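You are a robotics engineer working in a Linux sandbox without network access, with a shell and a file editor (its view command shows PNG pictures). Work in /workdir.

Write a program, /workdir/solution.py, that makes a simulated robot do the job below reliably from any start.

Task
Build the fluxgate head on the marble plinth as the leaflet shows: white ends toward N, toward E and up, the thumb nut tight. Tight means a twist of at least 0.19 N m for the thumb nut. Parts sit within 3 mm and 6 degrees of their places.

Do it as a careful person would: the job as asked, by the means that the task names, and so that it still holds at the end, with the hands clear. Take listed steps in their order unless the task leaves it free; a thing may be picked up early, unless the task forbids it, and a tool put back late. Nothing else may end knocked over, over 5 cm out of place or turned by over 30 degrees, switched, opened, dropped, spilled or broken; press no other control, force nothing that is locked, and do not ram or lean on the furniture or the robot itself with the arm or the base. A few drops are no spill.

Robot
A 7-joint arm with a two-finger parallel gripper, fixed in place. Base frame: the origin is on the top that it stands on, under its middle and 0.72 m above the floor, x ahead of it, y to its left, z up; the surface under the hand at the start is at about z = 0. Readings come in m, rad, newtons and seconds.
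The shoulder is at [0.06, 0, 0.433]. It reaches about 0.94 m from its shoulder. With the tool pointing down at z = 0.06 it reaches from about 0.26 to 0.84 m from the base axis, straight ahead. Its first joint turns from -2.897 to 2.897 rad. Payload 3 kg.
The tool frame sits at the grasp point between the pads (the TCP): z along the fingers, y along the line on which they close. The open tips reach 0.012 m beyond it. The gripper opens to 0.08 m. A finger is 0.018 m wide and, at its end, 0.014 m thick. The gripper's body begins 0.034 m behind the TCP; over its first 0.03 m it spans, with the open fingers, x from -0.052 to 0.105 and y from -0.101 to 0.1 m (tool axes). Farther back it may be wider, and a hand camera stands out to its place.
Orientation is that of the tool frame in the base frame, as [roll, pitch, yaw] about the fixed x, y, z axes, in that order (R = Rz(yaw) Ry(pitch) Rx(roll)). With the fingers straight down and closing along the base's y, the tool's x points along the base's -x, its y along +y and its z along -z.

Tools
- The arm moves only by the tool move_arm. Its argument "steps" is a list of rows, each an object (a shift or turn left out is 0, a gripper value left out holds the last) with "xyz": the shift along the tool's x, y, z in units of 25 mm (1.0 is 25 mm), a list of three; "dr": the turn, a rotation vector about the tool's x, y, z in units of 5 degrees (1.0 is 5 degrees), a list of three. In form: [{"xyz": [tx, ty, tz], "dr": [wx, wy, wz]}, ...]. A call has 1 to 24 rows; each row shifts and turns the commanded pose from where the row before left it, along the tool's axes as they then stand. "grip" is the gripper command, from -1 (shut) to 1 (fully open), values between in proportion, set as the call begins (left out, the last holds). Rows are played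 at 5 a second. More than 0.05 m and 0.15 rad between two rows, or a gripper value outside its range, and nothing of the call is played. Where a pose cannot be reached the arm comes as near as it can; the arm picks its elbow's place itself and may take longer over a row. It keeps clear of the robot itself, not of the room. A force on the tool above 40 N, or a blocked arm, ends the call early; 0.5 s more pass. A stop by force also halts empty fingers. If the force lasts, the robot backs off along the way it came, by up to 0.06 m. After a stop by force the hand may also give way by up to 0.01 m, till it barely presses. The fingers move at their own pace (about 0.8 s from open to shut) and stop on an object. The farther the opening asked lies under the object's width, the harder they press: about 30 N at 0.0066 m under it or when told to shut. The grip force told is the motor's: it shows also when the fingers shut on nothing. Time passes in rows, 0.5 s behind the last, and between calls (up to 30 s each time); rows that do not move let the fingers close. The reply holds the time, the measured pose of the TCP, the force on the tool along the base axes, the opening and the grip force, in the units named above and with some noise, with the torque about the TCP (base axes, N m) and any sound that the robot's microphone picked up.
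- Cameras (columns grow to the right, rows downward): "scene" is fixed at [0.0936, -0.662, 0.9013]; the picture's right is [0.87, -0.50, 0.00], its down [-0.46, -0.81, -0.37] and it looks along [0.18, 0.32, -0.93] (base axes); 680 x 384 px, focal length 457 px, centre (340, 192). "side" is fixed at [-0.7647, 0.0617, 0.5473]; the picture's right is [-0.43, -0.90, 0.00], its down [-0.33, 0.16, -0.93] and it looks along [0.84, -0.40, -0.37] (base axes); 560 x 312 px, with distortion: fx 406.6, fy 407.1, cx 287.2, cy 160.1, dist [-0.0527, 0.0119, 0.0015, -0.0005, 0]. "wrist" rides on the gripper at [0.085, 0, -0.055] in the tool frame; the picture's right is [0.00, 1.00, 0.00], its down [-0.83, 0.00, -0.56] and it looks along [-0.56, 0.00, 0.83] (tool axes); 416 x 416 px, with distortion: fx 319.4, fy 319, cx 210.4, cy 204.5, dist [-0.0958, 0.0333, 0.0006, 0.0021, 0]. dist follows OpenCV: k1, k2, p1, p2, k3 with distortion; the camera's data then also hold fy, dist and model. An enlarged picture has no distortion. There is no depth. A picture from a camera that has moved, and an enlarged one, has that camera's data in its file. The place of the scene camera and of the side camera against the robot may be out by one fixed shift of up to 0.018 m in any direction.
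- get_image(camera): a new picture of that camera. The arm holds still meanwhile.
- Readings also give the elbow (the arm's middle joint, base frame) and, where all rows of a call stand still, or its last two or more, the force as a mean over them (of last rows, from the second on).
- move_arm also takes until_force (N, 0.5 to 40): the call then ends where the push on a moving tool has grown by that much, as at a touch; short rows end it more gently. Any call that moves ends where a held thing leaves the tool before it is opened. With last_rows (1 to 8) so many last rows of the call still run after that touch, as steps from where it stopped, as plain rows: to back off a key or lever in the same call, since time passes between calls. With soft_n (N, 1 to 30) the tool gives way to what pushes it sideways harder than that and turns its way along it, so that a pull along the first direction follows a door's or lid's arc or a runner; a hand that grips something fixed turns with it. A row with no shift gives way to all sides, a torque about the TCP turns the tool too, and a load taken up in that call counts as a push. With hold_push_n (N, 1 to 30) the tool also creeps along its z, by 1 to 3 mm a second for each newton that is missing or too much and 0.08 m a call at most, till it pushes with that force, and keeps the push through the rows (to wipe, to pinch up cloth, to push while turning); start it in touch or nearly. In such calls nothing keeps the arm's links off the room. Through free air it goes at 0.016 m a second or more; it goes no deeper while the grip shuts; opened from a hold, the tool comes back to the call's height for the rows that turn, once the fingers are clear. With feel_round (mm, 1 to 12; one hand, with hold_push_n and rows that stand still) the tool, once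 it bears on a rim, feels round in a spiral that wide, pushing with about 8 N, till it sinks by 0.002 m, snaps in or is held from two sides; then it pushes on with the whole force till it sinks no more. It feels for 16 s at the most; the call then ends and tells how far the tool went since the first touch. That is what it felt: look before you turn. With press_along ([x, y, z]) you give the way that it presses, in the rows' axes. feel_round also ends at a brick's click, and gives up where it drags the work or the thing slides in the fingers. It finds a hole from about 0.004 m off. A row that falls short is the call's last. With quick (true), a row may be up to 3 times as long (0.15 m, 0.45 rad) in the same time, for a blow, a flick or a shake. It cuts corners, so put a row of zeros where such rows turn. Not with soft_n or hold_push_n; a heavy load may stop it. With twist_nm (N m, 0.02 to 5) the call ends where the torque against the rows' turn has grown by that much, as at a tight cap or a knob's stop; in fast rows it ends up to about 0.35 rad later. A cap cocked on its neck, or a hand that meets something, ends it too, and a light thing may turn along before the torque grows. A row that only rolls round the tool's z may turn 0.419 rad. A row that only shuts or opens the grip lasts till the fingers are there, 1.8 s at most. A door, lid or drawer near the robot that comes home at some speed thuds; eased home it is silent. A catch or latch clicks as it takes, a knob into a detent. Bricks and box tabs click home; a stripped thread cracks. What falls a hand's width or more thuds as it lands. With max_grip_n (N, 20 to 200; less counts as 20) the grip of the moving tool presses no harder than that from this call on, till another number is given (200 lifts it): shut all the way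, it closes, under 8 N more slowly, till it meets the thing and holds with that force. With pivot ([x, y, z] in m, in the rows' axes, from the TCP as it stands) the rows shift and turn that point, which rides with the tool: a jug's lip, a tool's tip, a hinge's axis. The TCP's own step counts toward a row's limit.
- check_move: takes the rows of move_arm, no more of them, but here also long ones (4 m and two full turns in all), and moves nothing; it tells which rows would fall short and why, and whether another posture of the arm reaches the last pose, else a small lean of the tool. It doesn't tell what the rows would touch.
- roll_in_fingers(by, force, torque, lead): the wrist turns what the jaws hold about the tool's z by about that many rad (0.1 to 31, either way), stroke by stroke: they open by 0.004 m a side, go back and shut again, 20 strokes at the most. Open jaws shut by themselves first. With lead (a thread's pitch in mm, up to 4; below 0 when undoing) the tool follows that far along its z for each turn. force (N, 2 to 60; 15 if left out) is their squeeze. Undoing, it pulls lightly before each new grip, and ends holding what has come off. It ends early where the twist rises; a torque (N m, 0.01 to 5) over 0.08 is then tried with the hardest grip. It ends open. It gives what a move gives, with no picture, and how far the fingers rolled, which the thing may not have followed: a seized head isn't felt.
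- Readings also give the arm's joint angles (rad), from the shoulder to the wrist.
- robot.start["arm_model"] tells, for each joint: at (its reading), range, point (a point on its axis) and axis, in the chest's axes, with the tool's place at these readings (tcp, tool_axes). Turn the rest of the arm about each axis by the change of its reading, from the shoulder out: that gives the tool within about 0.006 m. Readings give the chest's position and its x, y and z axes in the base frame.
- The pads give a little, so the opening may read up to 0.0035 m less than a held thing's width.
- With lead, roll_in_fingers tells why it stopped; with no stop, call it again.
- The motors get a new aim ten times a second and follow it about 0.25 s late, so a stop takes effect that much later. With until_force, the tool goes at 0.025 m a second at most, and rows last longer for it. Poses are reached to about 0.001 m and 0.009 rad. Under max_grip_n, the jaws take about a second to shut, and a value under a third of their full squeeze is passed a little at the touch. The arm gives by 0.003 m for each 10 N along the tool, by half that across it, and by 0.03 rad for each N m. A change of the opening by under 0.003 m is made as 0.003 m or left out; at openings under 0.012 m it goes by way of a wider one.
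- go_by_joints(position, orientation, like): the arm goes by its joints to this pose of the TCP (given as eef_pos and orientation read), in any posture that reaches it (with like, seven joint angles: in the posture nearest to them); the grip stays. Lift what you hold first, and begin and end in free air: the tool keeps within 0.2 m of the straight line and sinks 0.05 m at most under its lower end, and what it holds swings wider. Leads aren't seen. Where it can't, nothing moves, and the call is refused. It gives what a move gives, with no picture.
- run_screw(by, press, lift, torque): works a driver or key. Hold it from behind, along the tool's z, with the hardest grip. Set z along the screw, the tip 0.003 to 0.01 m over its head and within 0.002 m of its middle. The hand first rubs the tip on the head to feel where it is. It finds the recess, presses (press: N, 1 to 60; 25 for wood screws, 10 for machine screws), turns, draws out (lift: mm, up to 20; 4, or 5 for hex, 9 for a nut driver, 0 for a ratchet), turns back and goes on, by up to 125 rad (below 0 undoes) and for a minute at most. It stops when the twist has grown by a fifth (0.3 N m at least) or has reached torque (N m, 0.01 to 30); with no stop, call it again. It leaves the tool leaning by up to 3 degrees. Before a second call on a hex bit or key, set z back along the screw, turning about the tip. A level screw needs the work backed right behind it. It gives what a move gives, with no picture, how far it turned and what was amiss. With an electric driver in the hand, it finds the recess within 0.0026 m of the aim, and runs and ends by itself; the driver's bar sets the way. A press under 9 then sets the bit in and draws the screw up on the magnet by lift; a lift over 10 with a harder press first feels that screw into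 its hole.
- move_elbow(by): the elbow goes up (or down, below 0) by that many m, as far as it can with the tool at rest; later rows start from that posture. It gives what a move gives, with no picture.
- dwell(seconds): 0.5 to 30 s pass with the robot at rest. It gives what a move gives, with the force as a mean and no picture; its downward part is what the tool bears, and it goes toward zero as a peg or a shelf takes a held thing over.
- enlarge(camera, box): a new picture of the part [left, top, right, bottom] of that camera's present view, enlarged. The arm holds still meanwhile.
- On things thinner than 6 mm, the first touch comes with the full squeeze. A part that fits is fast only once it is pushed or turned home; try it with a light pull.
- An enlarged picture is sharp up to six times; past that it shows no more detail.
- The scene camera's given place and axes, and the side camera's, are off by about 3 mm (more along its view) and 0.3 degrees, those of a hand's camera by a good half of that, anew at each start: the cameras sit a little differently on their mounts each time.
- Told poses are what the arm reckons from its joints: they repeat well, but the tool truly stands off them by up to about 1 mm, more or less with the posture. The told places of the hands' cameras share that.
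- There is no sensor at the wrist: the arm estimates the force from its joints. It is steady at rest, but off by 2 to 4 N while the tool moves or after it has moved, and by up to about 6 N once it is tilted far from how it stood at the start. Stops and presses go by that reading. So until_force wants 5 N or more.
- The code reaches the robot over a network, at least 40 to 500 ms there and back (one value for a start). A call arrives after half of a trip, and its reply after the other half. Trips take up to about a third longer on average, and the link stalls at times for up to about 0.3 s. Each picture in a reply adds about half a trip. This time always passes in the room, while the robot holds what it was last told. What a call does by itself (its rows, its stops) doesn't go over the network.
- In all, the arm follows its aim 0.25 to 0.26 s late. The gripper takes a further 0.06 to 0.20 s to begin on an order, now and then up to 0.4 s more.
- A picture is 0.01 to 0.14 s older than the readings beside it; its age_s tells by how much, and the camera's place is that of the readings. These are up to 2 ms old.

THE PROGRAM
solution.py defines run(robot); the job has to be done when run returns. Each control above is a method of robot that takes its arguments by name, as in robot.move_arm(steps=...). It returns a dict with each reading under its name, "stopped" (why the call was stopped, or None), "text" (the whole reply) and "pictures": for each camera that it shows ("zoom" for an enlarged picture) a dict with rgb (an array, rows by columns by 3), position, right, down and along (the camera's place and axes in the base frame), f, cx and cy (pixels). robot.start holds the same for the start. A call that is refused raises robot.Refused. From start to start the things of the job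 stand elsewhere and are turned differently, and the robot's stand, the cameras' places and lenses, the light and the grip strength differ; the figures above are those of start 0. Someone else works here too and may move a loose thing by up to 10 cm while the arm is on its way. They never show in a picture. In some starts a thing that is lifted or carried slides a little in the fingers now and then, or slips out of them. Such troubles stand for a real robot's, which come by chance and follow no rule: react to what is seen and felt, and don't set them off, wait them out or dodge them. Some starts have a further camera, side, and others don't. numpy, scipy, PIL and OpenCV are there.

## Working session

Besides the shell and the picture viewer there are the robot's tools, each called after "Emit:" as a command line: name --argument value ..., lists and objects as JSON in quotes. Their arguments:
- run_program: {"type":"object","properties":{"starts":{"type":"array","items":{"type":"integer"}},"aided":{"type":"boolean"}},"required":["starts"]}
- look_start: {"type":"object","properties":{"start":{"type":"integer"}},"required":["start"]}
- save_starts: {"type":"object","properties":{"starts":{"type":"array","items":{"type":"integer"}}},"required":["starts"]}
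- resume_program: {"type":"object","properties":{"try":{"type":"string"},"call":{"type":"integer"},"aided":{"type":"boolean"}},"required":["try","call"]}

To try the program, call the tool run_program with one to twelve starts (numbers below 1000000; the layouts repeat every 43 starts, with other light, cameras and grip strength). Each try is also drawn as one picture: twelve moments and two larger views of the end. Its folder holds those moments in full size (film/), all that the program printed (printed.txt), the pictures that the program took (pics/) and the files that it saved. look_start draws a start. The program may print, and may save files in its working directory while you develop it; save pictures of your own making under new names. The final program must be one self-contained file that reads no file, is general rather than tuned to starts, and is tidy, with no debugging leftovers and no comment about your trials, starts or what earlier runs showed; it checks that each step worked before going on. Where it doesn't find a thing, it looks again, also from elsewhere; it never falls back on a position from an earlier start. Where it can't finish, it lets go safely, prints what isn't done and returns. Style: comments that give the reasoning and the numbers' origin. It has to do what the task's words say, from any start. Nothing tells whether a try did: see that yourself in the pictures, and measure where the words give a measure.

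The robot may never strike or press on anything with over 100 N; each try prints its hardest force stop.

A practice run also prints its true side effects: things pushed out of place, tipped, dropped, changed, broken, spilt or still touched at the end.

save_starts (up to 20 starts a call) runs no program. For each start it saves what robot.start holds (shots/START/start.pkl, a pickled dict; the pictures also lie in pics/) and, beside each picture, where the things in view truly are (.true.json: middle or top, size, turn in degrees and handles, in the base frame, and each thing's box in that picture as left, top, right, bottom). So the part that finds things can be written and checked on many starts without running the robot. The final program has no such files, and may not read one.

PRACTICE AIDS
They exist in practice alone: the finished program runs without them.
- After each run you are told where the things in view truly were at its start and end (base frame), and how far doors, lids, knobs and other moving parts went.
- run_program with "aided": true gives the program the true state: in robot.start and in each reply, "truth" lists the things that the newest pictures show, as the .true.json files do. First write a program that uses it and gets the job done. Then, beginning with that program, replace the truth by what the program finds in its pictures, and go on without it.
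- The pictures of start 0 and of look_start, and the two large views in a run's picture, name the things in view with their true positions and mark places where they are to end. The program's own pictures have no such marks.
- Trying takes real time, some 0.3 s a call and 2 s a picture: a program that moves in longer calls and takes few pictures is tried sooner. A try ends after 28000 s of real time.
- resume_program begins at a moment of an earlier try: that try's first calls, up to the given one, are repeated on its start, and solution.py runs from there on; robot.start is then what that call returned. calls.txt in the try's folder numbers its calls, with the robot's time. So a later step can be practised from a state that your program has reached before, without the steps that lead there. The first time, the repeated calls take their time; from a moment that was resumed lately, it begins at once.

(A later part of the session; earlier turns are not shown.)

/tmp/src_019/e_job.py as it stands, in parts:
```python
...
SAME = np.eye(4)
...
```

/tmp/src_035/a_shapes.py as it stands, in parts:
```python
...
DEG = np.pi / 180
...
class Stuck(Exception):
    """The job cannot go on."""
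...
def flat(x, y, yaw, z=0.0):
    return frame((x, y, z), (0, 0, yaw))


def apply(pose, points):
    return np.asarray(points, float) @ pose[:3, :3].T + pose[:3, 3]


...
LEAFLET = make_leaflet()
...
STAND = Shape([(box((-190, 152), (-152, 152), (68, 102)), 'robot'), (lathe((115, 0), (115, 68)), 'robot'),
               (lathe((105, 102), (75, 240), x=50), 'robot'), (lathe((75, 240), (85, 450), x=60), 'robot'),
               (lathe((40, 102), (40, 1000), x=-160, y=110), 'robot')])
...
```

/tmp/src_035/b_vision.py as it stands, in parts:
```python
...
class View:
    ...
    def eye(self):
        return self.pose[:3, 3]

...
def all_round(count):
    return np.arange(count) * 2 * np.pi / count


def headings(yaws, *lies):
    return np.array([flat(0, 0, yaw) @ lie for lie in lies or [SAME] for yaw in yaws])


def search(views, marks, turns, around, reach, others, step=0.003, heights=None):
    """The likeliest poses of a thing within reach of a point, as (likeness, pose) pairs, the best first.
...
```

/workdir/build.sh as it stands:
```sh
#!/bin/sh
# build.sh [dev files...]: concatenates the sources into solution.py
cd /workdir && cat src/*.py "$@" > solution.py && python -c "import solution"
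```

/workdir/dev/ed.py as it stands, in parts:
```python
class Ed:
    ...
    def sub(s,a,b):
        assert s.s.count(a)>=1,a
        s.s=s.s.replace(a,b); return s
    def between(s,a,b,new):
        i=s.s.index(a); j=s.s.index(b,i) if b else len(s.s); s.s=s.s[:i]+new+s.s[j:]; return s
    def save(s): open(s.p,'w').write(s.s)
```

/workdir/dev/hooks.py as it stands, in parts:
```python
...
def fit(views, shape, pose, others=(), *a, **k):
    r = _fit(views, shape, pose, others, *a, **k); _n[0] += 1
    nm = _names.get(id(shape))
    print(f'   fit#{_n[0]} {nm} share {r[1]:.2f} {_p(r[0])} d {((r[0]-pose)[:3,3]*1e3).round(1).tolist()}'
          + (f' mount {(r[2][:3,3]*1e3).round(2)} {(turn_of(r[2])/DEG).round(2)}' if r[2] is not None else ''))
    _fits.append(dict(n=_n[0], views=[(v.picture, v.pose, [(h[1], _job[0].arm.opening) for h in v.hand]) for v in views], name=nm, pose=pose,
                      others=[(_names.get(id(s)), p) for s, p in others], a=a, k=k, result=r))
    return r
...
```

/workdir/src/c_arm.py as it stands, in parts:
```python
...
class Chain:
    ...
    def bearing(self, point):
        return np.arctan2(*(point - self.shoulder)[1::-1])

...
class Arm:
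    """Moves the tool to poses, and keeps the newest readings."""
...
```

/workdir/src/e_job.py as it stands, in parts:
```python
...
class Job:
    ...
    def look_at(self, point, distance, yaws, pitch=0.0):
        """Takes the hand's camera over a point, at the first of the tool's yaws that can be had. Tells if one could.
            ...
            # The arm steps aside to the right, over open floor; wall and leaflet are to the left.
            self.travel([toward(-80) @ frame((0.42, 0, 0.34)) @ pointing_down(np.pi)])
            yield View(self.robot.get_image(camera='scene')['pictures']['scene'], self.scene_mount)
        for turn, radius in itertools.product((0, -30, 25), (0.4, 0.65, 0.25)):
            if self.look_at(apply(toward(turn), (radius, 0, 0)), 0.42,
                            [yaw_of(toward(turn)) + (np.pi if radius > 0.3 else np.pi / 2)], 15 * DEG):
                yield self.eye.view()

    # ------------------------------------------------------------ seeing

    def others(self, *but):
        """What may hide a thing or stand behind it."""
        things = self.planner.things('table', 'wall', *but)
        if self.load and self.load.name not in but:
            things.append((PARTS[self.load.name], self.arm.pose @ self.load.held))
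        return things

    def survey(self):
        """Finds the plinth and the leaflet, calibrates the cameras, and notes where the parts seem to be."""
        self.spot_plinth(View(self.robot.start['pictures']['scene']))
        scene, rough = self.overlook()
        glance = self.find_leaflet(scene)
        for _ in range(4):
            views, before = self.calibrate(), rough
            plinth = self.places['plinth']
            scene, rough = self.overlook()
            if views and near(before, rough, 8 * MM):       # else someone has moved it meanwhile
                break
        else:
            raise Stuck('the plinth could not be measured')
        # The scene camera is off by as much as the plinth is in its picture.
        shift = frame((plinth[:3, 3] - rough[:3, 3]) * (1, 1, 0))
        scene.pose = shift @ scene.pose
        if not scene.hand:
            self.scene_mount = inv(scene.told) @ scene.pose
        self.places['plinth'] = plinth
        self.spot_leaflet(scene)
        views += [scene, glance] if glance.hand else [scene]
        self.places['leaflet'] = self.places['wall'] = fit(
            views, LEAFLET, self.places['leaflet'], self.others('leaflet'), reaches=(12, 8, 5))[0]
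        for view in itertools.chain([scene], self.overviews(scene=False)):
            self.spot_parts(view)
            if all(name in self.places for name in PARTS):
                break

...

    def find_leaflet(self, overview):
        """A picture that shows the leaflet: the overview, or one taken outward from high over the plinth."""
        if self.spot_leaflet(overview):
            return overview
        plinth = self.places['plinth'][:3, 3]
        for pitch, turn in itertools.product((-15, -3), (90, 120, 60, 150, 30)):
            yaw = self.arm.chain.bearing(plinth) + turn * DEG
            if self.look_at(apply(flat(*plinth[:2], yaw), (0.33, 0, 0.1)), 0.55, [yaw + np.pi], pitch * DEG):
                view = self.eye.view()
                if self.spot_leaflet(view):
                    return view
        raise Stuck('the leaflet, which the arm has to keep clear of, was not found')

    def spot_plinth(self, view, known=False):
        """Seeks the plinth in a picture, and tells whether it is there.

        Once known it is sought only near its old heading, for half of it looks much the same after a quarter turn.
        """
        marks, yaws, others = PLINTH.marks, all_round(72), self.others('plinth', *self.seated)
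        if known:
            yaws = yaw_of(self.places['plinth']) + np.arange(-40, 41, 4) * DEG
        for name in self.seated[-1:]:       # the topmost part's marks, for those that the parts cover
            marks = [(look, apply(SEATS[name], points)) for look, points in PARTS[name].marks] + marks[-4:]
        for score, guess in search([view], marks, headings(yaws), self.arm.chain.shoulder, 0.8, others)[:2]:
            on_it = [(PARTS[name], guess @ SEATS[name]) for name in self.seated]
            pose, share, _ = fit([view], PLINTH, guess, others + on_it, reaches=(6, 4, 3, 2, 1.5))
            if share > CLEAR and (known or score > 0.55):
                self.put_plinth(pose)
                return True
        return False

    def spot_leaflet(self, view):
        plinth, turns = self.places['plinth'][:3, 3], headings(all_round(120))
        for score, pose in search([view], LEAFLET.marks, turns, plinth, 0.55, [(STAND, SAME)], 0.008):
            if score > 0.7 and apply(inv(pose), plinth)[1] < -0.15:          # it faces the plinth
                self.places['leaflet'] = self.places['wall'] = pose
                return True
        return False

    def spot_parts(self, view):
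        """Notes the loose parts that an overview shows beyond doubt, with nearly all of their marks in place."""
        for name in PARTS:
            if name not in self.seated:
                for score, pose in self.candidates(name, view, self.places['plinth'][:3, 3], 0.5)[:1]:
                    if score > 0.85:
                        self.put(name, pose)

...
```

Emit:
run_program --starts '[237,245,241,9,13]' --aided true

```text
start 237: the program ran to its end; ended at 17 s after 7 calls; force stops 0; side effects: none; picture: runs/046_start237/film.png
truly, at the start (base frame, m): marble plinth middle [0.453, 0.139, 0.05], turned -89.0 degrees; fluxgate sensor middle [0.563, 0.32, 0.008], turned -51.0 degrees; fluxgate sensor middle [0.315, 0.164, 0.008], turned 119.0 degrees; fluxgate sensor middle [0.453, 0.287, 0.043], turned -9.0 degrees; clamp strap middle [0.687, 0.334, 0.019], turned 63.0 degrees; thumb nut middle [0.767, 0.238, 0.007], turned 4.0 degrees; sensor block middle [0.453, 0.287, 0.01], turned -9.0 degrees; strap rest middle [0.686, 0.332, 0.007], turned 63.0 degrees
truly, at the end (base frame, m): marble plinth middle [0.453, 0.139, 0.05], turned -89.0 degrees; fluxgate sensor middle [0.563, 0.32, 0.008], turned -51.0 degrees; fluxgate sensor middle [0.315, 0.164, 0.008], turned 119.0 degrees; fluxgate sensor middle [0.453, 0.287, 0.043], turned -9.0 degrees; clamp strap middle [0.687, 0.334, 0.019], turned 63.0 degrees; thumb nut middle [0.767, 0.238, 0.007], turned 4.0 degrees; sensor block middle [0.453, 0.287, 0.01], turned -9.0 degrees
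    ['0.67 [488. 527.] 7', '0.62 [411. 395.] -51', '0.61 [480. 404.] -61']
scene False
    ['0.87 [479. 531.] 9', '0.72 [468. 515.] 3', '0.71 [373. 517.] 8']
hand [469. 523.] 8 0.92

start 245: the program ran to its end; ended at 16 s after 8 calls; force stops 0; side effects: none; picture: runs/046_start245/film.png
truly, at the start (base frame, m): marble plinth middle [0.244, -0.361, 0.05], turned 129.0 degrees; fluxgate sensor middle [0.127, -0.23, 0.008], turned 50.0 degrees; fluxgate sensor middle [0.152, -0.535, 0.008], turned 58.0 degrees; fluxgate sensor middle [0.376, -0.508, 0.043], turned -37.0 degrees; clamp strap middle [0.432, -0.579, 0.019], turned 58.0 degrees; thumb nut middle [0.218, -0.638, 0.007], turned 18.0 degrees; leaflet middle [0.465, -0.262, 0.133], turned -52.0 degrees
truly, at the end (base frame, m): marble plinth middle [0.244, -0.361, 0.05], turned 129.0 degrees; fluxgate sensor middle [0.127, -0.23, 0.008], turned 50.0 degrees; fluxgate sensor middle [0.152, -0.535, 0.008], turned 58.0 degrees; fluxgate sensor middle [0.376, -0.508, 0.043], turned -37.0 degrees; clamp strap middle [0.432, -0.579, 0.019], turned 58.0 degrees; thumb nut middle [0.218, -0.638, 0.007], turned 18.0 degrees; leaflet middle [0.465, -0.262, 0.133], turned -52.0 degrees
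    ['0.91 [ 457. -269.] -51', '0.73 [ 465. -250.] -45', '0.70 [ 416. -408.] 162']
scene True
    ['0.88 [ 469. -269.] -51', '0.77 [ 458. -258.] -57', '0.70 [ 392. -335.] 138']
hand [ 465. -262.] -52 0.74

start 241: the program ran to its end; ended at 13 s after 7 calls; force stops 0; side effects: none; picture: runs/046_start241/film.png
truly, at the start (base frame, m): marble plinth middle [0.522, 0.42, 0.05], turned 167.0 degrees; fluxgate sensor middle [0.264, 0.317, 0.008], turned 121.0 degrees; fluxgate sensor middle [0.358, 0.521, 0.008], turned 16.0 degrees; fluxgate sensor middle [0.449, 0.575, 0.043], turned 37.0 degrees; clamp strap middle [0.625, 0.554, 0.019], turned 152.0 degrees; thumb nut middle [0.544, 0.65, 0.007], turned -37.0 degrees; leaflet middle [0.142, 0.601, 0.133], turned 29.0 degrees; sensor block middle [0.449, 0.575, 0.01], turned 37.0 degrees
truly, at the end (base frame, m): marble plinth middle [0.522, 0.42, 0.05], turned 167.0 degrees; fluxgate sensor middle [0.264, 0.317, 0.008], turned 121.0 degrees; fluxgate sensor middle [0.358, 0.521, 0.008], turned 16.0 degrees; fluxgate sensor middle [0.449, 0.575, 0.043], turned 37.0 degrees; clamp strap middle [0.625, 0.554, 0.019], turned 152.0 degrees; thumb nut middle [0.544, 0.65, 0.007], turned -37.0 degrees; sensor block middle [0.449, 0.575, 0.01], turned 37.0 degrees
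    ['0.88 [141. 614.] 30', '0.66 [ 96. 650.] 48', '0.66 [ 57. 566.] 27']
scene True
    ['0.87 [145. 614.] 28', '0.72 [ 57. 566.] 27', '0.70 [128. 621.] 36']
hand [144. 604.] 29 0.76

start 9: the program ran to its end; ended at 12 s after 6 calls; force stops 0; side effects: none; picture: runs/046_start9/film.png
truly, at the start (base frame, m): marble plinth middle [0.27, -0.275, 0.05], turned -123.0 degrees; fluxgate sensor middle [0.131, -0.178, 0.008], turned -36.0 degrees; fluxgate sensor middle [0.011, -0.238, 0.008], turned -125.0 degrees; fluxgate sensor middle [0.461, -0.321, 0.043], turned -39.0 degrees; clamp strap middle [0.374, -0.491, 0.019], turned 44.0 degrees; thumb nut middle [0.248, -0.11, 0.007], turned 87.0 degrees
truly, at the end (base frame, m): marble plinth middle [0.27, -0.275, 0.05], turned -123.0 degrees; fluxgate sensor middle [0.131, -0.178, 0.008], turned -36.0 degrees; fluxgate sensor middle [0.011, -0.238, 0.008], turned -125.0 degrees; fluxgate sensor middle [0.461, -0.321, 0.043], turned -39.0 degrees; clamp strap middle [0.374, -0.491, 0.019], turned 44.0 degrees; thumb nut middle [0.248, -0.11, 0.007], turned 87.0 degrees; leaflet middle [0.477, -0.106, 0.133], turned -41.0 degrees
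    ['0.88 [498. -94.] -40', '0.74 [421. -41.] -45', '0.70 [ 419. -187.] 144']
scene True
    ['0.88 [ 489. -102.] -41', '0.71 [418. -36.] -42', '0.71 [ 469. -105.] -45']
hand [ 479. -103.] -41 0.8

start 13: the program ran to its end; ended at 15 s after 7 calls; force stops 0; side effects: none; picture: runs/046_start13/film.png
truly, at the start (base frame, m): marble plinth middle [0.224, -0.444, 0.05], turned 88.0 degrees; fluxgate sensor middle [0.391, -0.333, 0.008], turned 116.0 degrees; fluxgate sensor middle [0.041, -0.333, 0.008], turned -98.0 degrees; fluxgate sensor middle [0.352, -0.539, 0.043], turned -45.0 degrees; clamp strap middle [0.483, -0.55, 0.019], turned 13.0 degrees; thumb nut middle [0.388, -0.625, 0.007], turned -74.0 degrees; leaflet middle [0.45, -0.168, 0.133], turned -55.0 degrees; sensor block middle [0.352, -0.539, 0.01], turned -45.0 degrees; strap rest middle [0.481, -0.55, 0.007], turned 13.0 degrees
truly, at the end (base frame, m): marble plinth middle [0.224, -0.444, 0.05], turned 88.0 degrees; fluxgate sensor middle [0.391, -0.333, 0.008], turned 116.0 degrees; fluxgate sensor middle [0.041, -0.333, 0.008], turned -98.0 degrees; fluxgate sensor middle [0.352, -0.539, 0.043], turned -45.0 degrees; clamp strap middle [0.483, -0.55, 0.019], turned 13.0 degrees; thumb nut middle [0.388, -0.625, 0.007], turned -74.0 degrees; sensor block middle [0.352, -0.539, 0.01], turned -45.0 degrees
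    ['0.85 [ 464. -177.] -55', '0.79 [412. -97.] -59', '0.72 [ 457. -193.] -60']
scene True
    ['0.78 [ 464. -170.] -56', '0.71 [ 522. -239.] -48', '0.69 [ 512. -245.] -51']
hand [ 454. -167.] -54 0.95
```

```bash
cd /workdir && python - <<'E'
import sys; sys.path.insert(0,'dev')
from ed import Ed
Ed('src/e_job.py').sub("""        self.spot_leaflet(scene)
        views += [scene, glance] if glance.hand else [scene]
        self.places['leaflet'] = self.places['wall'] = fit(
            views, LEAFLET, self.places['leaflet'], self.others('leaflet'), reaches=(12, 8, 5))[0]
""","""        views += [scene, glance] if glance.hand else [scene]
        leaflet = (SAME if glance.hand else shift) @ self.places['leaflet']
        leaflet = fit(views, LEAFLET, leaflet, self.others('leaflet'), reaches=(12, 8, 5))[0]
        self.places.update(leaflet=leaflet, wall=leaflet)
""").between("    def find_leaflet(self","    def spot_plinth",'''    def find_leaflet(self, overview):
        """Notes the leaflet, which the arm has to keep clear of. Gives the picture that shows it best."""
        plinth, turns = self.places['plinth'][:3, 3], headings(all_round(120))
        best = 0.7, None        # a match that is off by one of its panels still has many marks in place
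        for view in itertools.chain([overview], self.outlooks(plinth)):
            for score, pose in search([view], LEAFLET.marks, turns, plinth, 0.55, [(STAND, SAME)], 0.008):
                if score > best[0] and apply(inv(pose), plinth)[1] < -0.15:      # it faces the plinth
                    best = score, view
                    self.places.update(leaflet=pose, wall=pose)
            if best[0] > 0.82:
                break
        if best[1] is None:
            raise Stuck('the leaflet was not found')
        return best[1]

''').between("    def spot_leaflet(self","    def spot_parts","").sub('''    # ------------------------------------------------------------ seeing
''','''    def outlooks(self, point):
        """Pictures toward the back of the table, from high over a point."""
        for pitch, turn in itertools.product((-15, -3), (90, 120, 60, 150)):
            yaw = self.arm.chain.bearing(point) + turn * DEG
            if self.look_at(apply(flat(*point[:2], yaw), (0.33, 0, 0.1)), 0.55, [yaw + np.pi], pitch * DEG):
                yield self.eye.view()

    # ------------------------------------------------------------ seeing
''').save()
E
./build.sh dev/hooks.py && cat >> dev/hooks.py <<'E'
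_nudge = Arm.nudge
def _nd(self, t):
    r = _nudge(self, t); print(f'nudge {r:.2f} {self.reply["stopped"] or ""}'); return r
Arm.nudge = _nd
E
./build.sh dev/hooks.py; rm -rf /tmp/src_047; cp -r src /tmp/src_047
```

```text
(no output)
```

Emit:
run_program --starts '[237,239,245,243,141,143,144,145,146,147,148,132]'

```text
start 237: the program ran to its end; ended at 773 s after 286 calls; force stops 0; side effects: none; picture: runs/047_start237/film.png
truly, at the start (base frame, m): marble plinth middle [0.453, 0.139, 0.05], turned -89.0 degrees; fluxgate sensor middle [0.563, 0.32, 0.008], turned -51.0 degrees; fluxgate sensor middle [0.315, 0.164, 0.008], turned 119.0 degrees; fluxgate sensor middle [0.453, 0.287, 0.043], turned -9.0 degrees; clamp strap middle [0.687, 0.334, 0.019], turned 63.0 degrees; thumb nut middle [0.767, 0.238, 0.007], turned 4.0 degrees; sensor block middle [0.453, 0.287, 0.01], turned -9.0 degrees; strap rest middle [0.686, 0.332, 0.007], turned 63.0 degrees
truly, at the end (base frame, m): marble plinth middle [0.453, 0.139, 0.05], turned -89.0 degrees; fluxgate sensor middle [0.453, 0.139, 0.052], turned 1.0 degrees; fluxgate sensor middle [0.453, 0.139, 0.069], turned -89.0 degrees; fluxgate sensor middle [0.487, 0.105, 0.082], turned -22.0 degrees; clamp strap middle [0.454, 0.138, 0.082], turned -44.0 degrees; thumb nut middle [0.418, 0.172, 0.093], turned -6.0 degrees; sensor block middle [0.453, 0.287, 0.01], turned -9.0 degrees; leaflet middle [0.469, 0.518, 0.133], turned 8.0 degrees; strap rest middle [0.686, 0.332, 0.007], turned 63.0 degrees
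Once more: the hand did not get through: stopped in row 1: the held thing left the tool; the commanded pose is now the m
examine === green sensor True real 255s
Once more: the hand did not get through: stopped in row 1: the held thing left the tool; the commanded pose is now the m
examine === green sensor True real 345s
The head is built and the thumb nut is tight.
real 1082s

start 239: the program ran to its end; ended at 604 s after 245 calls; force stops 0; side effects: none; picture: runs/047_start239/film.png
truly, at the start (base frame, m): marble plinth middle [0.293, -0.372, 0.05], turned -143.0 degrees; fluxgate sensor middle [0.112, -0.245, 0.008], turned -146.0 degrees; fluxgate sensor middle [0.146, -0.325, 0.008], turned 12.0 degrees; fluxgate sensor middle [0.473, -0.416, 0.043], turned -31.0 degrees; clamp strap middle [0.301, -0.612, 0.019], turned 54.0 degrees; thumb nut middle [0.102, -0.451, 0.007], turned 89.0 degrees; leaflet middle [0.407, -0.088, 0.133], turned -45.0 degrees; sensor block middle [0.473, -0.416, 0.01], turned -31.0 degrees
truly, at the end (base frame, m): marble plinth middle [0.293, -0.371, 0.05], turned -143.0 degrees; fluxgate sensor middle [0.293, -0.371, 0.052], turned -53.0 degrees; fluxgate sensor middle [0.293, -0.371, 0.069], turned -143.0 degrees; fluxgate sensor middle [0.286, -0.418, 0.082], turned -38.0 degrees; clamp strap middle [0.292, -0.374, 0.082], turned -98.0 degrees; thumb nut middle [0.299, -0.323, 0.093], turned 119.0 degrees; leaflet middle [0.407, -0.088, 0.133], turned -45.0 degrees; sensor block middle [0.473, -0.416, 0.01], turned -31.0 degrees; strap rest middle [0.3, -0.614, 0.007], turned 54.0 degrees
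The head is built and the thumb nut is tight.
real 963s

start 245: the program ran to its end; ended at 532 s after 229 calls; force stops 0; side effects: none; picture: runs/047_start245/film.png
truly, at the start (base frame, m): marble plinth middle [0.244, -0.361, 0.05], turned 129.0 degrees; fluxgate sensor middle [0.127, -0.23, 0.008], turned 50.0 degrees; fluxgate sensor middle [0.152, -0.535, 0.008], turned 58.0 degrees; fluxgate sensor middle [0.376, -0.508, 0.043], turned -37.0 degrees; clamp strap middle [0.432, -0.579, 0.019], turned 58.0 degrees; thumb nut middle [0.218, -0.638, 0.007], turned 18.0 degrees; leaflet middle [0.465, -0.262, 0.133], turned -52.0 degrees
truly, at the end (base frame, m): marble plinth middle [0.244, -0.36, 0.05], turned 130.0 degrees; fluxgate sensor middle [0.244, -0.36, 0.052], turned -140.0 degrees; fluxgate sensor middle [0.243, -0.36, 0.069], turned 130.0 degrees; fluxgate sensor middle [0.196, -0.356, 0.082], turned -42.0 degrees; clamp strap middle [0.242, -0.361, 0.082], turned 174.0 degrees; thumb nut middle [0.292, -0.365, 0.093], turned 30.0 degrees; leaflet middle [0.465, -0.262, 0.133], turned -52.0 degrees; sensor block middle [0.375, -0.508, 0.01], turned -37.0 degrees; strap rest middle [0.43, -0.581, 0.007], turned 58.0 degrees
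The head is built and the thumb nut is tight.
real 843s

start 243: the program ran to its end; ended at 502 s after 220 calls; force stops 0; side effects: none; picture: runs/047_start243/film.png
truly, at the start (base frame, m): marble plinth middle [0.423, 0.32, 0.05], turned -108.0 degrees; fluxgate sensor middle [0.221, 0.228, 0.008], turned -133.0 degrees; fluxgate sensor middle [0.279, 0.433, 0.008], turned 179.0 degrees; fluxgate sensor middle [0.364, 0.484, 0.043], turned 12.0 degrees; clamp strap middle [0.54, 0.436, 0.019], turned 137.0 degrees; thumb nut middle [0.188, 0.293, 0.007], turned 49.0 degrees
truly, at the end (base frame, m): marble plinth middle [0.423, 0.32, 0.05], turned -108.0 degrees; fluxgate sensor middle [0.423, 0.32, 0.052], turned -18.0 degrees; fluxgate sensor middle [0.424, 0.321, 0.069], turned -108.0 degrees; fluxgate sensor middle [0.446, 0.278, 0.082], turned -6.0 degrees; clamp strap middle [0.424, 0.319, 0.082], turned -64.0 degrees; thumb nut middle [0.402, 0.363, 0.093], turned 96.0 degrees; sensor block middle [0.364, 0.484, 0.01], turned 12.0 degrees; strap rest middle [0.541, 0.434, 0.007], turned 137.0 degrees; leaflet middle [0.109, 0.559, 0.133], turned 37.0 degrees
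The head is built and the thumb nut is tight.
real 777s

start 141: the program ran to its end; ended at 598 s after 269 calls; force stops 0; side effects: none; picture: runs/047_start141/film.png
truly, at the start (base frame, m): marble plinth middle [0.376, 0.406, 0.05], turned -77.0 degrees; fluxgate sensor middle [0.236, 0.329, 0.008], turned 158.0 degrees; fluxgate sensor middle [0.329, 0.148, 0.008], turned -158.0 degrees; fluxgate sensor middle [0.536, 0.478, 0.043], turned 43.0 degrees; clamp strap middle [0.652, 0.456, 0.019], turned 146.0 degrees; thumb nut middle [0.595, 0.596, 0.007], turned 162.0 degrees
truly, at the end (base frame, m): marble plinth middle [0.376, 0.406, 0.05], turned -77.0 degrees; fluxgate sensor middle [0.375, 0.407, 0.052], turned 13.0 degrees; fluxgate sensor middle [0.375, 0.407, 0.069], turned -77.0 degrees; fluxgate sensor middle [0.416, 0.381, 0.082], turned 41.0 degrees; clamp strap middle [0.378, 0.406, 0.082], turned -32.0 degrees; thumb nut middle [0.335, 0.432, 0.093], turned -70.0 degrees; leaflet middle [0.185, 0.549, 0.133], turned 34.0 degrees; sensor block middle [0.536, 0.478, 0.01], turned 43.0 degrees; strap rest middle [0.654, 0.455, 0.007], turned 146.0 degrees
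Once more: the red sensor has moved.
examine === red sensor True real 106s
set_aside ===   real 426s
The head is built and the thumb nut is tight.
real 911s

start 143: the program ran to its end; ended at 482 s after 218 calls; force stops 0; side effects: none; picture: runs/047_start143/film.png
truly, at the start (base frame, m): marble plinth middle [0.336, 0.408, 0.05], turned -39.0 degrees; fluxgate sensor middle [0.457, 0.205, 0.008], turned -99.0 degrees; fluxgate sensor middle [0.226, 0.283, 0.008], turned -100.0 degrees; fluxgate sensor middle [0.51, 0.398, 0.043], turned 16.0 degrees; clamp strap middle [0.55, 0.545, 0.019], turned 153.0 degrees; thumb nut middle [0.457, 0.305, 0.007], turned 130.0 degrees; sensor block middle [0.51, 0.398, 0.01], turned 16.0 degrees; leaflet middle [0.232, 0.622, 0.133], turned 40.0 degrees
truly, at the end (base frame, m): marble plinth middle [0.335, 0.408, 0.05], turned -39.0 degrees; fluxgate sensor middle [0.335, 0.408, 0.052], turned 51.0 degrees; fluxgate sensor middle [0.335, 0.407, 0.069], turned -39.0 degrees; fluxgate sensor middle [0.383, 0.413, 0.082], turned 21.0 degrees; clamp strap middle [0.337, 0.408, 0.082], turned 6.0 degrees; thumb nut middle [0.287, 0.403, 0.093], turned 131.0 degrees; leaflet middle [0.232, 0.622, 0.133], turned 40.0 degrees; sensor block middle [0.51, 0.398, 0.01], turned 16.0 degrees; strap rest middle [0.552, 0.544, 0.007], turned 153.0 degrees
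The head is built and the thumb nut is tight.
real 791s

start 144: the program ran to its end; ended at 669 s after 330 calls; force stops 0; side effects: none; picture: runs/047_start144/film.png
truly, at the start (base frame, m): marble plinth middle [0.458, 0.008, 0.05], turned -142.0 degrees; fluxgate sensor middle [0.512, 0.152, 0.008], turned 169.0 degrees; fluxgate sensor middle [0.342, 0.249, 0.008], turned 176.0 degrees; fluxgate sensor middle [0.614, 0.134, 0.043], turned -18.0 degrees; clamp strap middle [0.751, 0.17, 0.019], turned 111.0 degrees; thumb nut middle [0.469, 0.214, 0.007], turned -84.0 degrees; sensor block middle [0.614, 0.134, 0.01], turned -18.0 degrees; strap rest middle [0.751, 0.168, 0.007], turned 111.0 degrees
truly, at the end (base frame, m): marble plinth middle [0.458, 0.009, 0.05], turned -142.0 degrees; fluxgate sensor middle [0.458, 0.009, 0.052], turned -52.0 degrees; fluxgate sensor middle [0.458, 0.009, 0.069], turned -142.0 degrees; fluxgate sensor middle [0.452, -0.039, 0.082], turned -25.0 degrees; clamp strap middle [0.457, 0.006, 0.082], turned -97.0 degrees; thumb nut middle [0.463, 0.057, 0.093], turned -102.0 degrees; sensor block middle [0.614, 0.134, 0.01], turned -18.0 degrees; strap rest middle [0.751, 0.168, 0.007], turned 111.0 degrees; leaflet middle [0.505, 0.415, 0.133], turned -5.0 degrees
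set_aside ===   real 89s
Once more: the red sensor has moved.
examine === red sensor True real 160s
Once more: the hand did not get through: stopped in row 1: the held thing left the tool; the commanded pose is now the m
examine === red sensor True real 237s
Once more: the hand did not get through: stopped in row 1: the held thing left the tool; the commanded pose is now the m
examine === red sensor True real 311s
The head is built and the thumb nut is tight.
real 956s

start 145: the program ran to its end; ended at 500 s after 220 calls; force stops 0; side effects: none; picture: runs/047_start145/film.png
truly, at the start (base frame, m): marble plinth middle [0.19, -0.449, 0.05], turned 130.0 degrees; fluxgate sensor middle [-0.021, -0.369, 0.008], turned 166.0 degrees; fluxgate sensor middle [0.077, -0.305, 0.008], turned 63.0 degrees; fluxgate sensor middle [0.293, -0.547, 0.043], turned -71.0 degrees; clamp strap middle [0.181, -0.651, 0.019], turned 12.0 degrees; thumb nut middle [0.392, -0.621, 0.007], turned 16.0 degrees; leaflet middle [0.339, -0.228, 0.133], turned -65.0 degrees; sensor block middle [0.293, -0.547, 0.01], turned -71.0 degrees; strap rest middle [0.179, -0.651, 0.007], turned 12.0 degrees
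truly, at the end (base frame, m): marble plinth middle [0.19, -0.448, 0.05], turned 130.0 degrees; fluxgate sensor middle [0.19, -0.448, 0.052], turned -140.0 degrees; fluxgate sensor middle [0.19, -0.448, 0.069], turned 130.0 degrees; fluxgate sensor middle [0.143, -0.444, 0.082], turned -81.0 degrees; clamp strap middle [0.188, -0.449, 0.082], turned 175.0 degrees; thumb nut middle [0.238, -0.452, 0.093], turned -2.0 degrees; sensor block middle [0.293, -0.547, 0.01], turned -71.0 degrees; leaflet middle [0.339, -0.228, 0.133], turned -65.0 degrees; strap rest middle [0.179, -0.651, 0.007], turned 12.0 degrees
The head is built and the thumb nut is tight.
real 805s

start 146: the program ran to its end; ended at 810 s after 344 calls; force stops 0; side effects: none; picture: runs/047_start146/film.png
truly, at the start (base frame, m): marble plinth middle [0.244, -0.273, 0.05], turned -77.0 degrees; fluxgate sensor middle [0.016, -0.248, 0.008], turned 78.0 degrees; fluxgate sensor middle [0.131, -0.372, 0.008], turned -38.0 degrees; fluxgate sensor middle [0.363, -0.412, 0.043], turned -34.0 degrees; clamp strap middle [0.437, -0.339, 0.019], turned 43.0 degrees; thumb nut middle [0.3, -0.46, 0.007], turned 125.0 degrees; sensor block middle [0.363, -0.412, 0.01], turned -34.0 degrees; strap rest middle [0.435, -0.341, 0.007], turned 43.0 degrees
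truly, at the end (base frame, m): marble plinth middle [0.244, -0.273, 0.05], turned -77.0 degrees; fluxgate sensor middle [0.244, -0.272, 0.052], turned 13.0 degrees; fluxgate sensor middle [0.244, -0.273, 0.069], turned -77.0 degrees; fluxgate sensor middle [0.284, -0.298, 0.082], turned -22.0 degrees; clamp strap middle [0.246, -0.273, 0.082], turned -32.0 degrees; thumb nut middle [0.203, -0.247, 0.093], turned 21.0 degrees; sensor block middle [0.363, -0.412, 0.01], turned -34.0 degrees; strap rest middle [0.435, -0.341, 0.007], turned 43.0 degrees; leaflet middle [0.48, -0.105, 0.133], turned -38.0 degrees
Once more: the hand did not get through: stopped in row 4: the held thing left the tool; the commanded pose is now the m
examine === red sensor True real 117s
Once more: the hand did not get through: stopped in row 4: the held thing left the tool; the commanded pose is now the m
examine === red sensor True real 188s
Once more: the hand did not get through: stopped in row 1: the held thing left the tool; the commanded pose is now the m
examine === clamp strap True real 512s
Once more: the hand did not get through: stopped in row 1: the held thing left the tool; the commanded pose is now the m
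examine === thumb nut True real 677s
The head is built and the thumb nut is tight.
real 1201s

start 147: the program ran to its end; ended at 502 s after 221 calls; force stops 0; side effects: none; picture: runs/047_start147/film.png
truly, at the start (base frame, m): marble plinth middle [0.533, 0.069, 0.05], turned 3.0 degrees; fluxgate sensor middle [0.368, 0.124, 0.008], turned -94.0 degrees; fluxgate sensor middle [0.461, 0.237, 0.008], turned -143.0 degrees; fluxgate sensor middle [0.644, 0.224, 0.043], turned -21.0 degrees; clamp strap middle [0.753, 0.236, 0.019], turned 77.0 degrees; thumb nut middle [0.26, 0.11, 0.007], turned -177.0 degrees
truly, at the end (base frame, m): marble plinth middle [0.533, 0.069, 0.05], turned 3.0 degrees; fluxgate sensor middle [0.533, 0.069, 0.052], turned 93.0 degrees; fluxgate sensor middle [0.533, 0.069, 0.069], turned 3.0 degrees; fluxgate sensor middle [0.565, 0.104, 0.082], turned -33.0 degrees; clamp strap middle [0.535, 0.07, 0.082], turned 47.0 degrees; thumb nut middle [0.5, 0.033, 0.093], turned 82.0 degrees; sensor block middle [0.644, 0.224, 0.01], turned -21.0 degrees; strap rest middle [0.752, 0.234, 0.007], turned 77.0 degrees; leaflet middle [0.311, 0.412, 0.133], turned 1.0 degrees
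The head is built and the thumb nut is tight.
real 831s

start 148: the program ran to its end; ended at 458 s after 217 calls; force stops 0; side effects: none; picture: runs/047_start148/film.png
truly, at the start (base frame, m): marble plinth middle [0.359, -0.261, 0.05], turned -33.0 degrees; fluxgate sensor middle [0.22, -0.47, 0.008], turned -16.0 degrees; fluxgate sensor middle [0.207, -0.396, 0.008], turned 153.0 degrees; fluxgate sensor middle [0.481, -0.365, 0.043], turned -9.0 degrees; clamp strap middle [0.573, -0.401, 0.019], turned 34.0 degrees; thumb nut middle [0.49, -0.473, 0.007], turned 130.0 degrees; sensor block middle [0.481, -0.365, 0.01], turned -9.0 degrees; leaflet middle [0.402, -0.027, 0.133], turned -29.0 degrees; strap rest middle [0.572, -0.402, 0.007], turned 34.0 degrees
truly, at the end (base frame, m): marble plinth middle [0.359, -0.26, 0.05], turned -33.0 degrees; fluxgate sensor middle [0.359, -0.261, 0.052], turned 57.0 degrees; fluxgate sensor middle [0.359, -0.26, 0.069], turned -33.0 degrees; fluxgate sensor middle [0.406, -0.25, 0.082], turned -15.0 degrees; clamp strap middle [0.361, -0.26, 0.082], turned 12.0 degrees; thumb nut middle [0.312, -0.27, 0.093], turned 139.0 degrees; sensor block middle [0.481, -0.365, 0.01], turned -9.0 degrees; leaflet middle [0.402, -0.027, 0.133], turned -29.0 degrees; strap rest middle [0.572, -0.402, 0.007], turned 34.0 degrees
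The head is built and the thumb nut is tight.
real 771s

start 132: the program ran to its end; ended at 566 s after 255 calls; force stops 0; side effects: none; picture: runs/047_start132/film.png
truly, at the start (base frame, m): marble plinth middle [0.585, -0.056, 0.05], turned -18.0 degrees; fluxgate sensor middle [0.498, 0.152, 0.008], turned 52.0 degrees; fluxgate sensor middle [0.339, 0.109, 0.008], turned -60.0 degrees; fluxgate sensor middle [0.768, 0.179, 0.043], turned -6.0 degrees; clamp strap middle [0.894, 0.077, 0.019], turned 108.0 degrees; thumb nut middle [0.632, 0.126, 0.007], turned 68.0 degrees
truly, at the end (base frame, m): marble plinth middle [0.585, -0.056, 0.05], turned -18.0 degrees; fluxgate sensor middle [0.585, -0.056, 0.052], turned 72.0 degrees; fluxgate sensor middle [0.585, -0.056, 0.069], turned -18.0 degrees; fluxgate sensor middle [0.628, -0.034, 0.082], turned -22.0 degrees; clamp strap middle [0.587, -0.056, 0.082], turned 27.0 degrees; thumb nut middle [0.542, -0.078, 0.093], turned 47.0 degrees; sensor block middle [0.768, 0.179, 0.01], turned -6.0 degrees; strap rest middle [0.892, 0.075, 0.007], turned 114.0 degrees
examine === clamp strap True real 345s
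set_aside ===   real 345s
The head is built and the thumb nut is tight.
real 863s
```

```bash
cd /workdir && for d in runs/047_start*; do echo "$(basename $d) f=$(grep '^open_to 0.000' $d/trace.txt | tail -1 | sed 's/.*f=\([0-9.]*\).*/\1/') rolls: $(grep '^roll' $d/trace.txt | awk '{printf "%s%s ", $5, ($0 ~ /rose/ ? "R" : "")}') | $(grep '^nudge' $d/trace.txt | awk '{printf "%s%s ", $2, ($3 ? "!" : "")}')"; done; ls runs/047_start237
```

```text
047_start132 f=42.6 rolls: 13.003 13.003 12.2  | -0.00 0.05 0.21 0.26 0.24 0.19 0.20 0.15 0.09 0.06 
047_start141 f=37.0 rolls: 13.003 13.003 11.973  | 0.09 0.22 0.45 0.24 0.18 0.19 0.18 0.14 0.03 0.06 
047_start143 f=21.3 rolls: 13.003 13.003 11.449R  | 0.21 0.17 0.14 0.14 0.12 0.04 0.01 -0.01 0.12 0.29 
047_start144 f=27.0 rolls: 13.003 13.003 9.983R  | 0.28 0.21 0.19 0.22 0.16 0.12 0.03 0.05 0.19 0.28 
047_start145 f=32.1 rolls: 13.003 13.003 10.838R  | 0.49 0.27 0.28 0.25 0.19 0.12 0.09 0.06 0.11 0.39 
047_start146 f=45.2 rolls: 13.003 13.003 9.931R  | 0.14 -0.01 0.06 0.01 0.22 0.30 0.29 0.20 0.27 0.19 
047_start147 f=41.3 rolls: 13.003 13.003 10.053R  | 0.32 0.16 0.17 0.17 0.07 0.03 -0.04 -0.02 0.07 0.21 
047_start148 f=41.3 rolls: 13.003 13.003 12.2  | 0.14 0.07 0.03 0.02 0.13 0.26 0.06 0.17 0.20 0.16 
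047_start237 f=21.3 rolls: 13.003 13.003 12.2  | 0.08 -0.02 0.03 0.16 0.24 0.22 0.19 0.09 0.15 0.12 
047_start239 f=20.9 rolls: 13.003 13.003 12.2 3.002  | 0.16 0.09 0.11 0.13 0.08 -0.02 0.00 0.13 0.12 0.21 0.02 0.09 0.26 0.22 0.29 0.14 0.10 0.02 0.09 0.04 
047_start243 f=21.8 rolls: 13.003 13.003 12.2  | 0.10 0.22 0.04 0.23 0.01 0.06 0.16 0.05 -0.01 0.25 
047_start245 f=24.1 rolls: 13.003 13.003 12.147  | 0.12 0.33 0.26 0.26 0.16 0.15 0.16 0.12 0.08 -0.00 
calls.txt
film
film.png
fits.pkl
pics
printed.txt
solution.py
trace.txt
```

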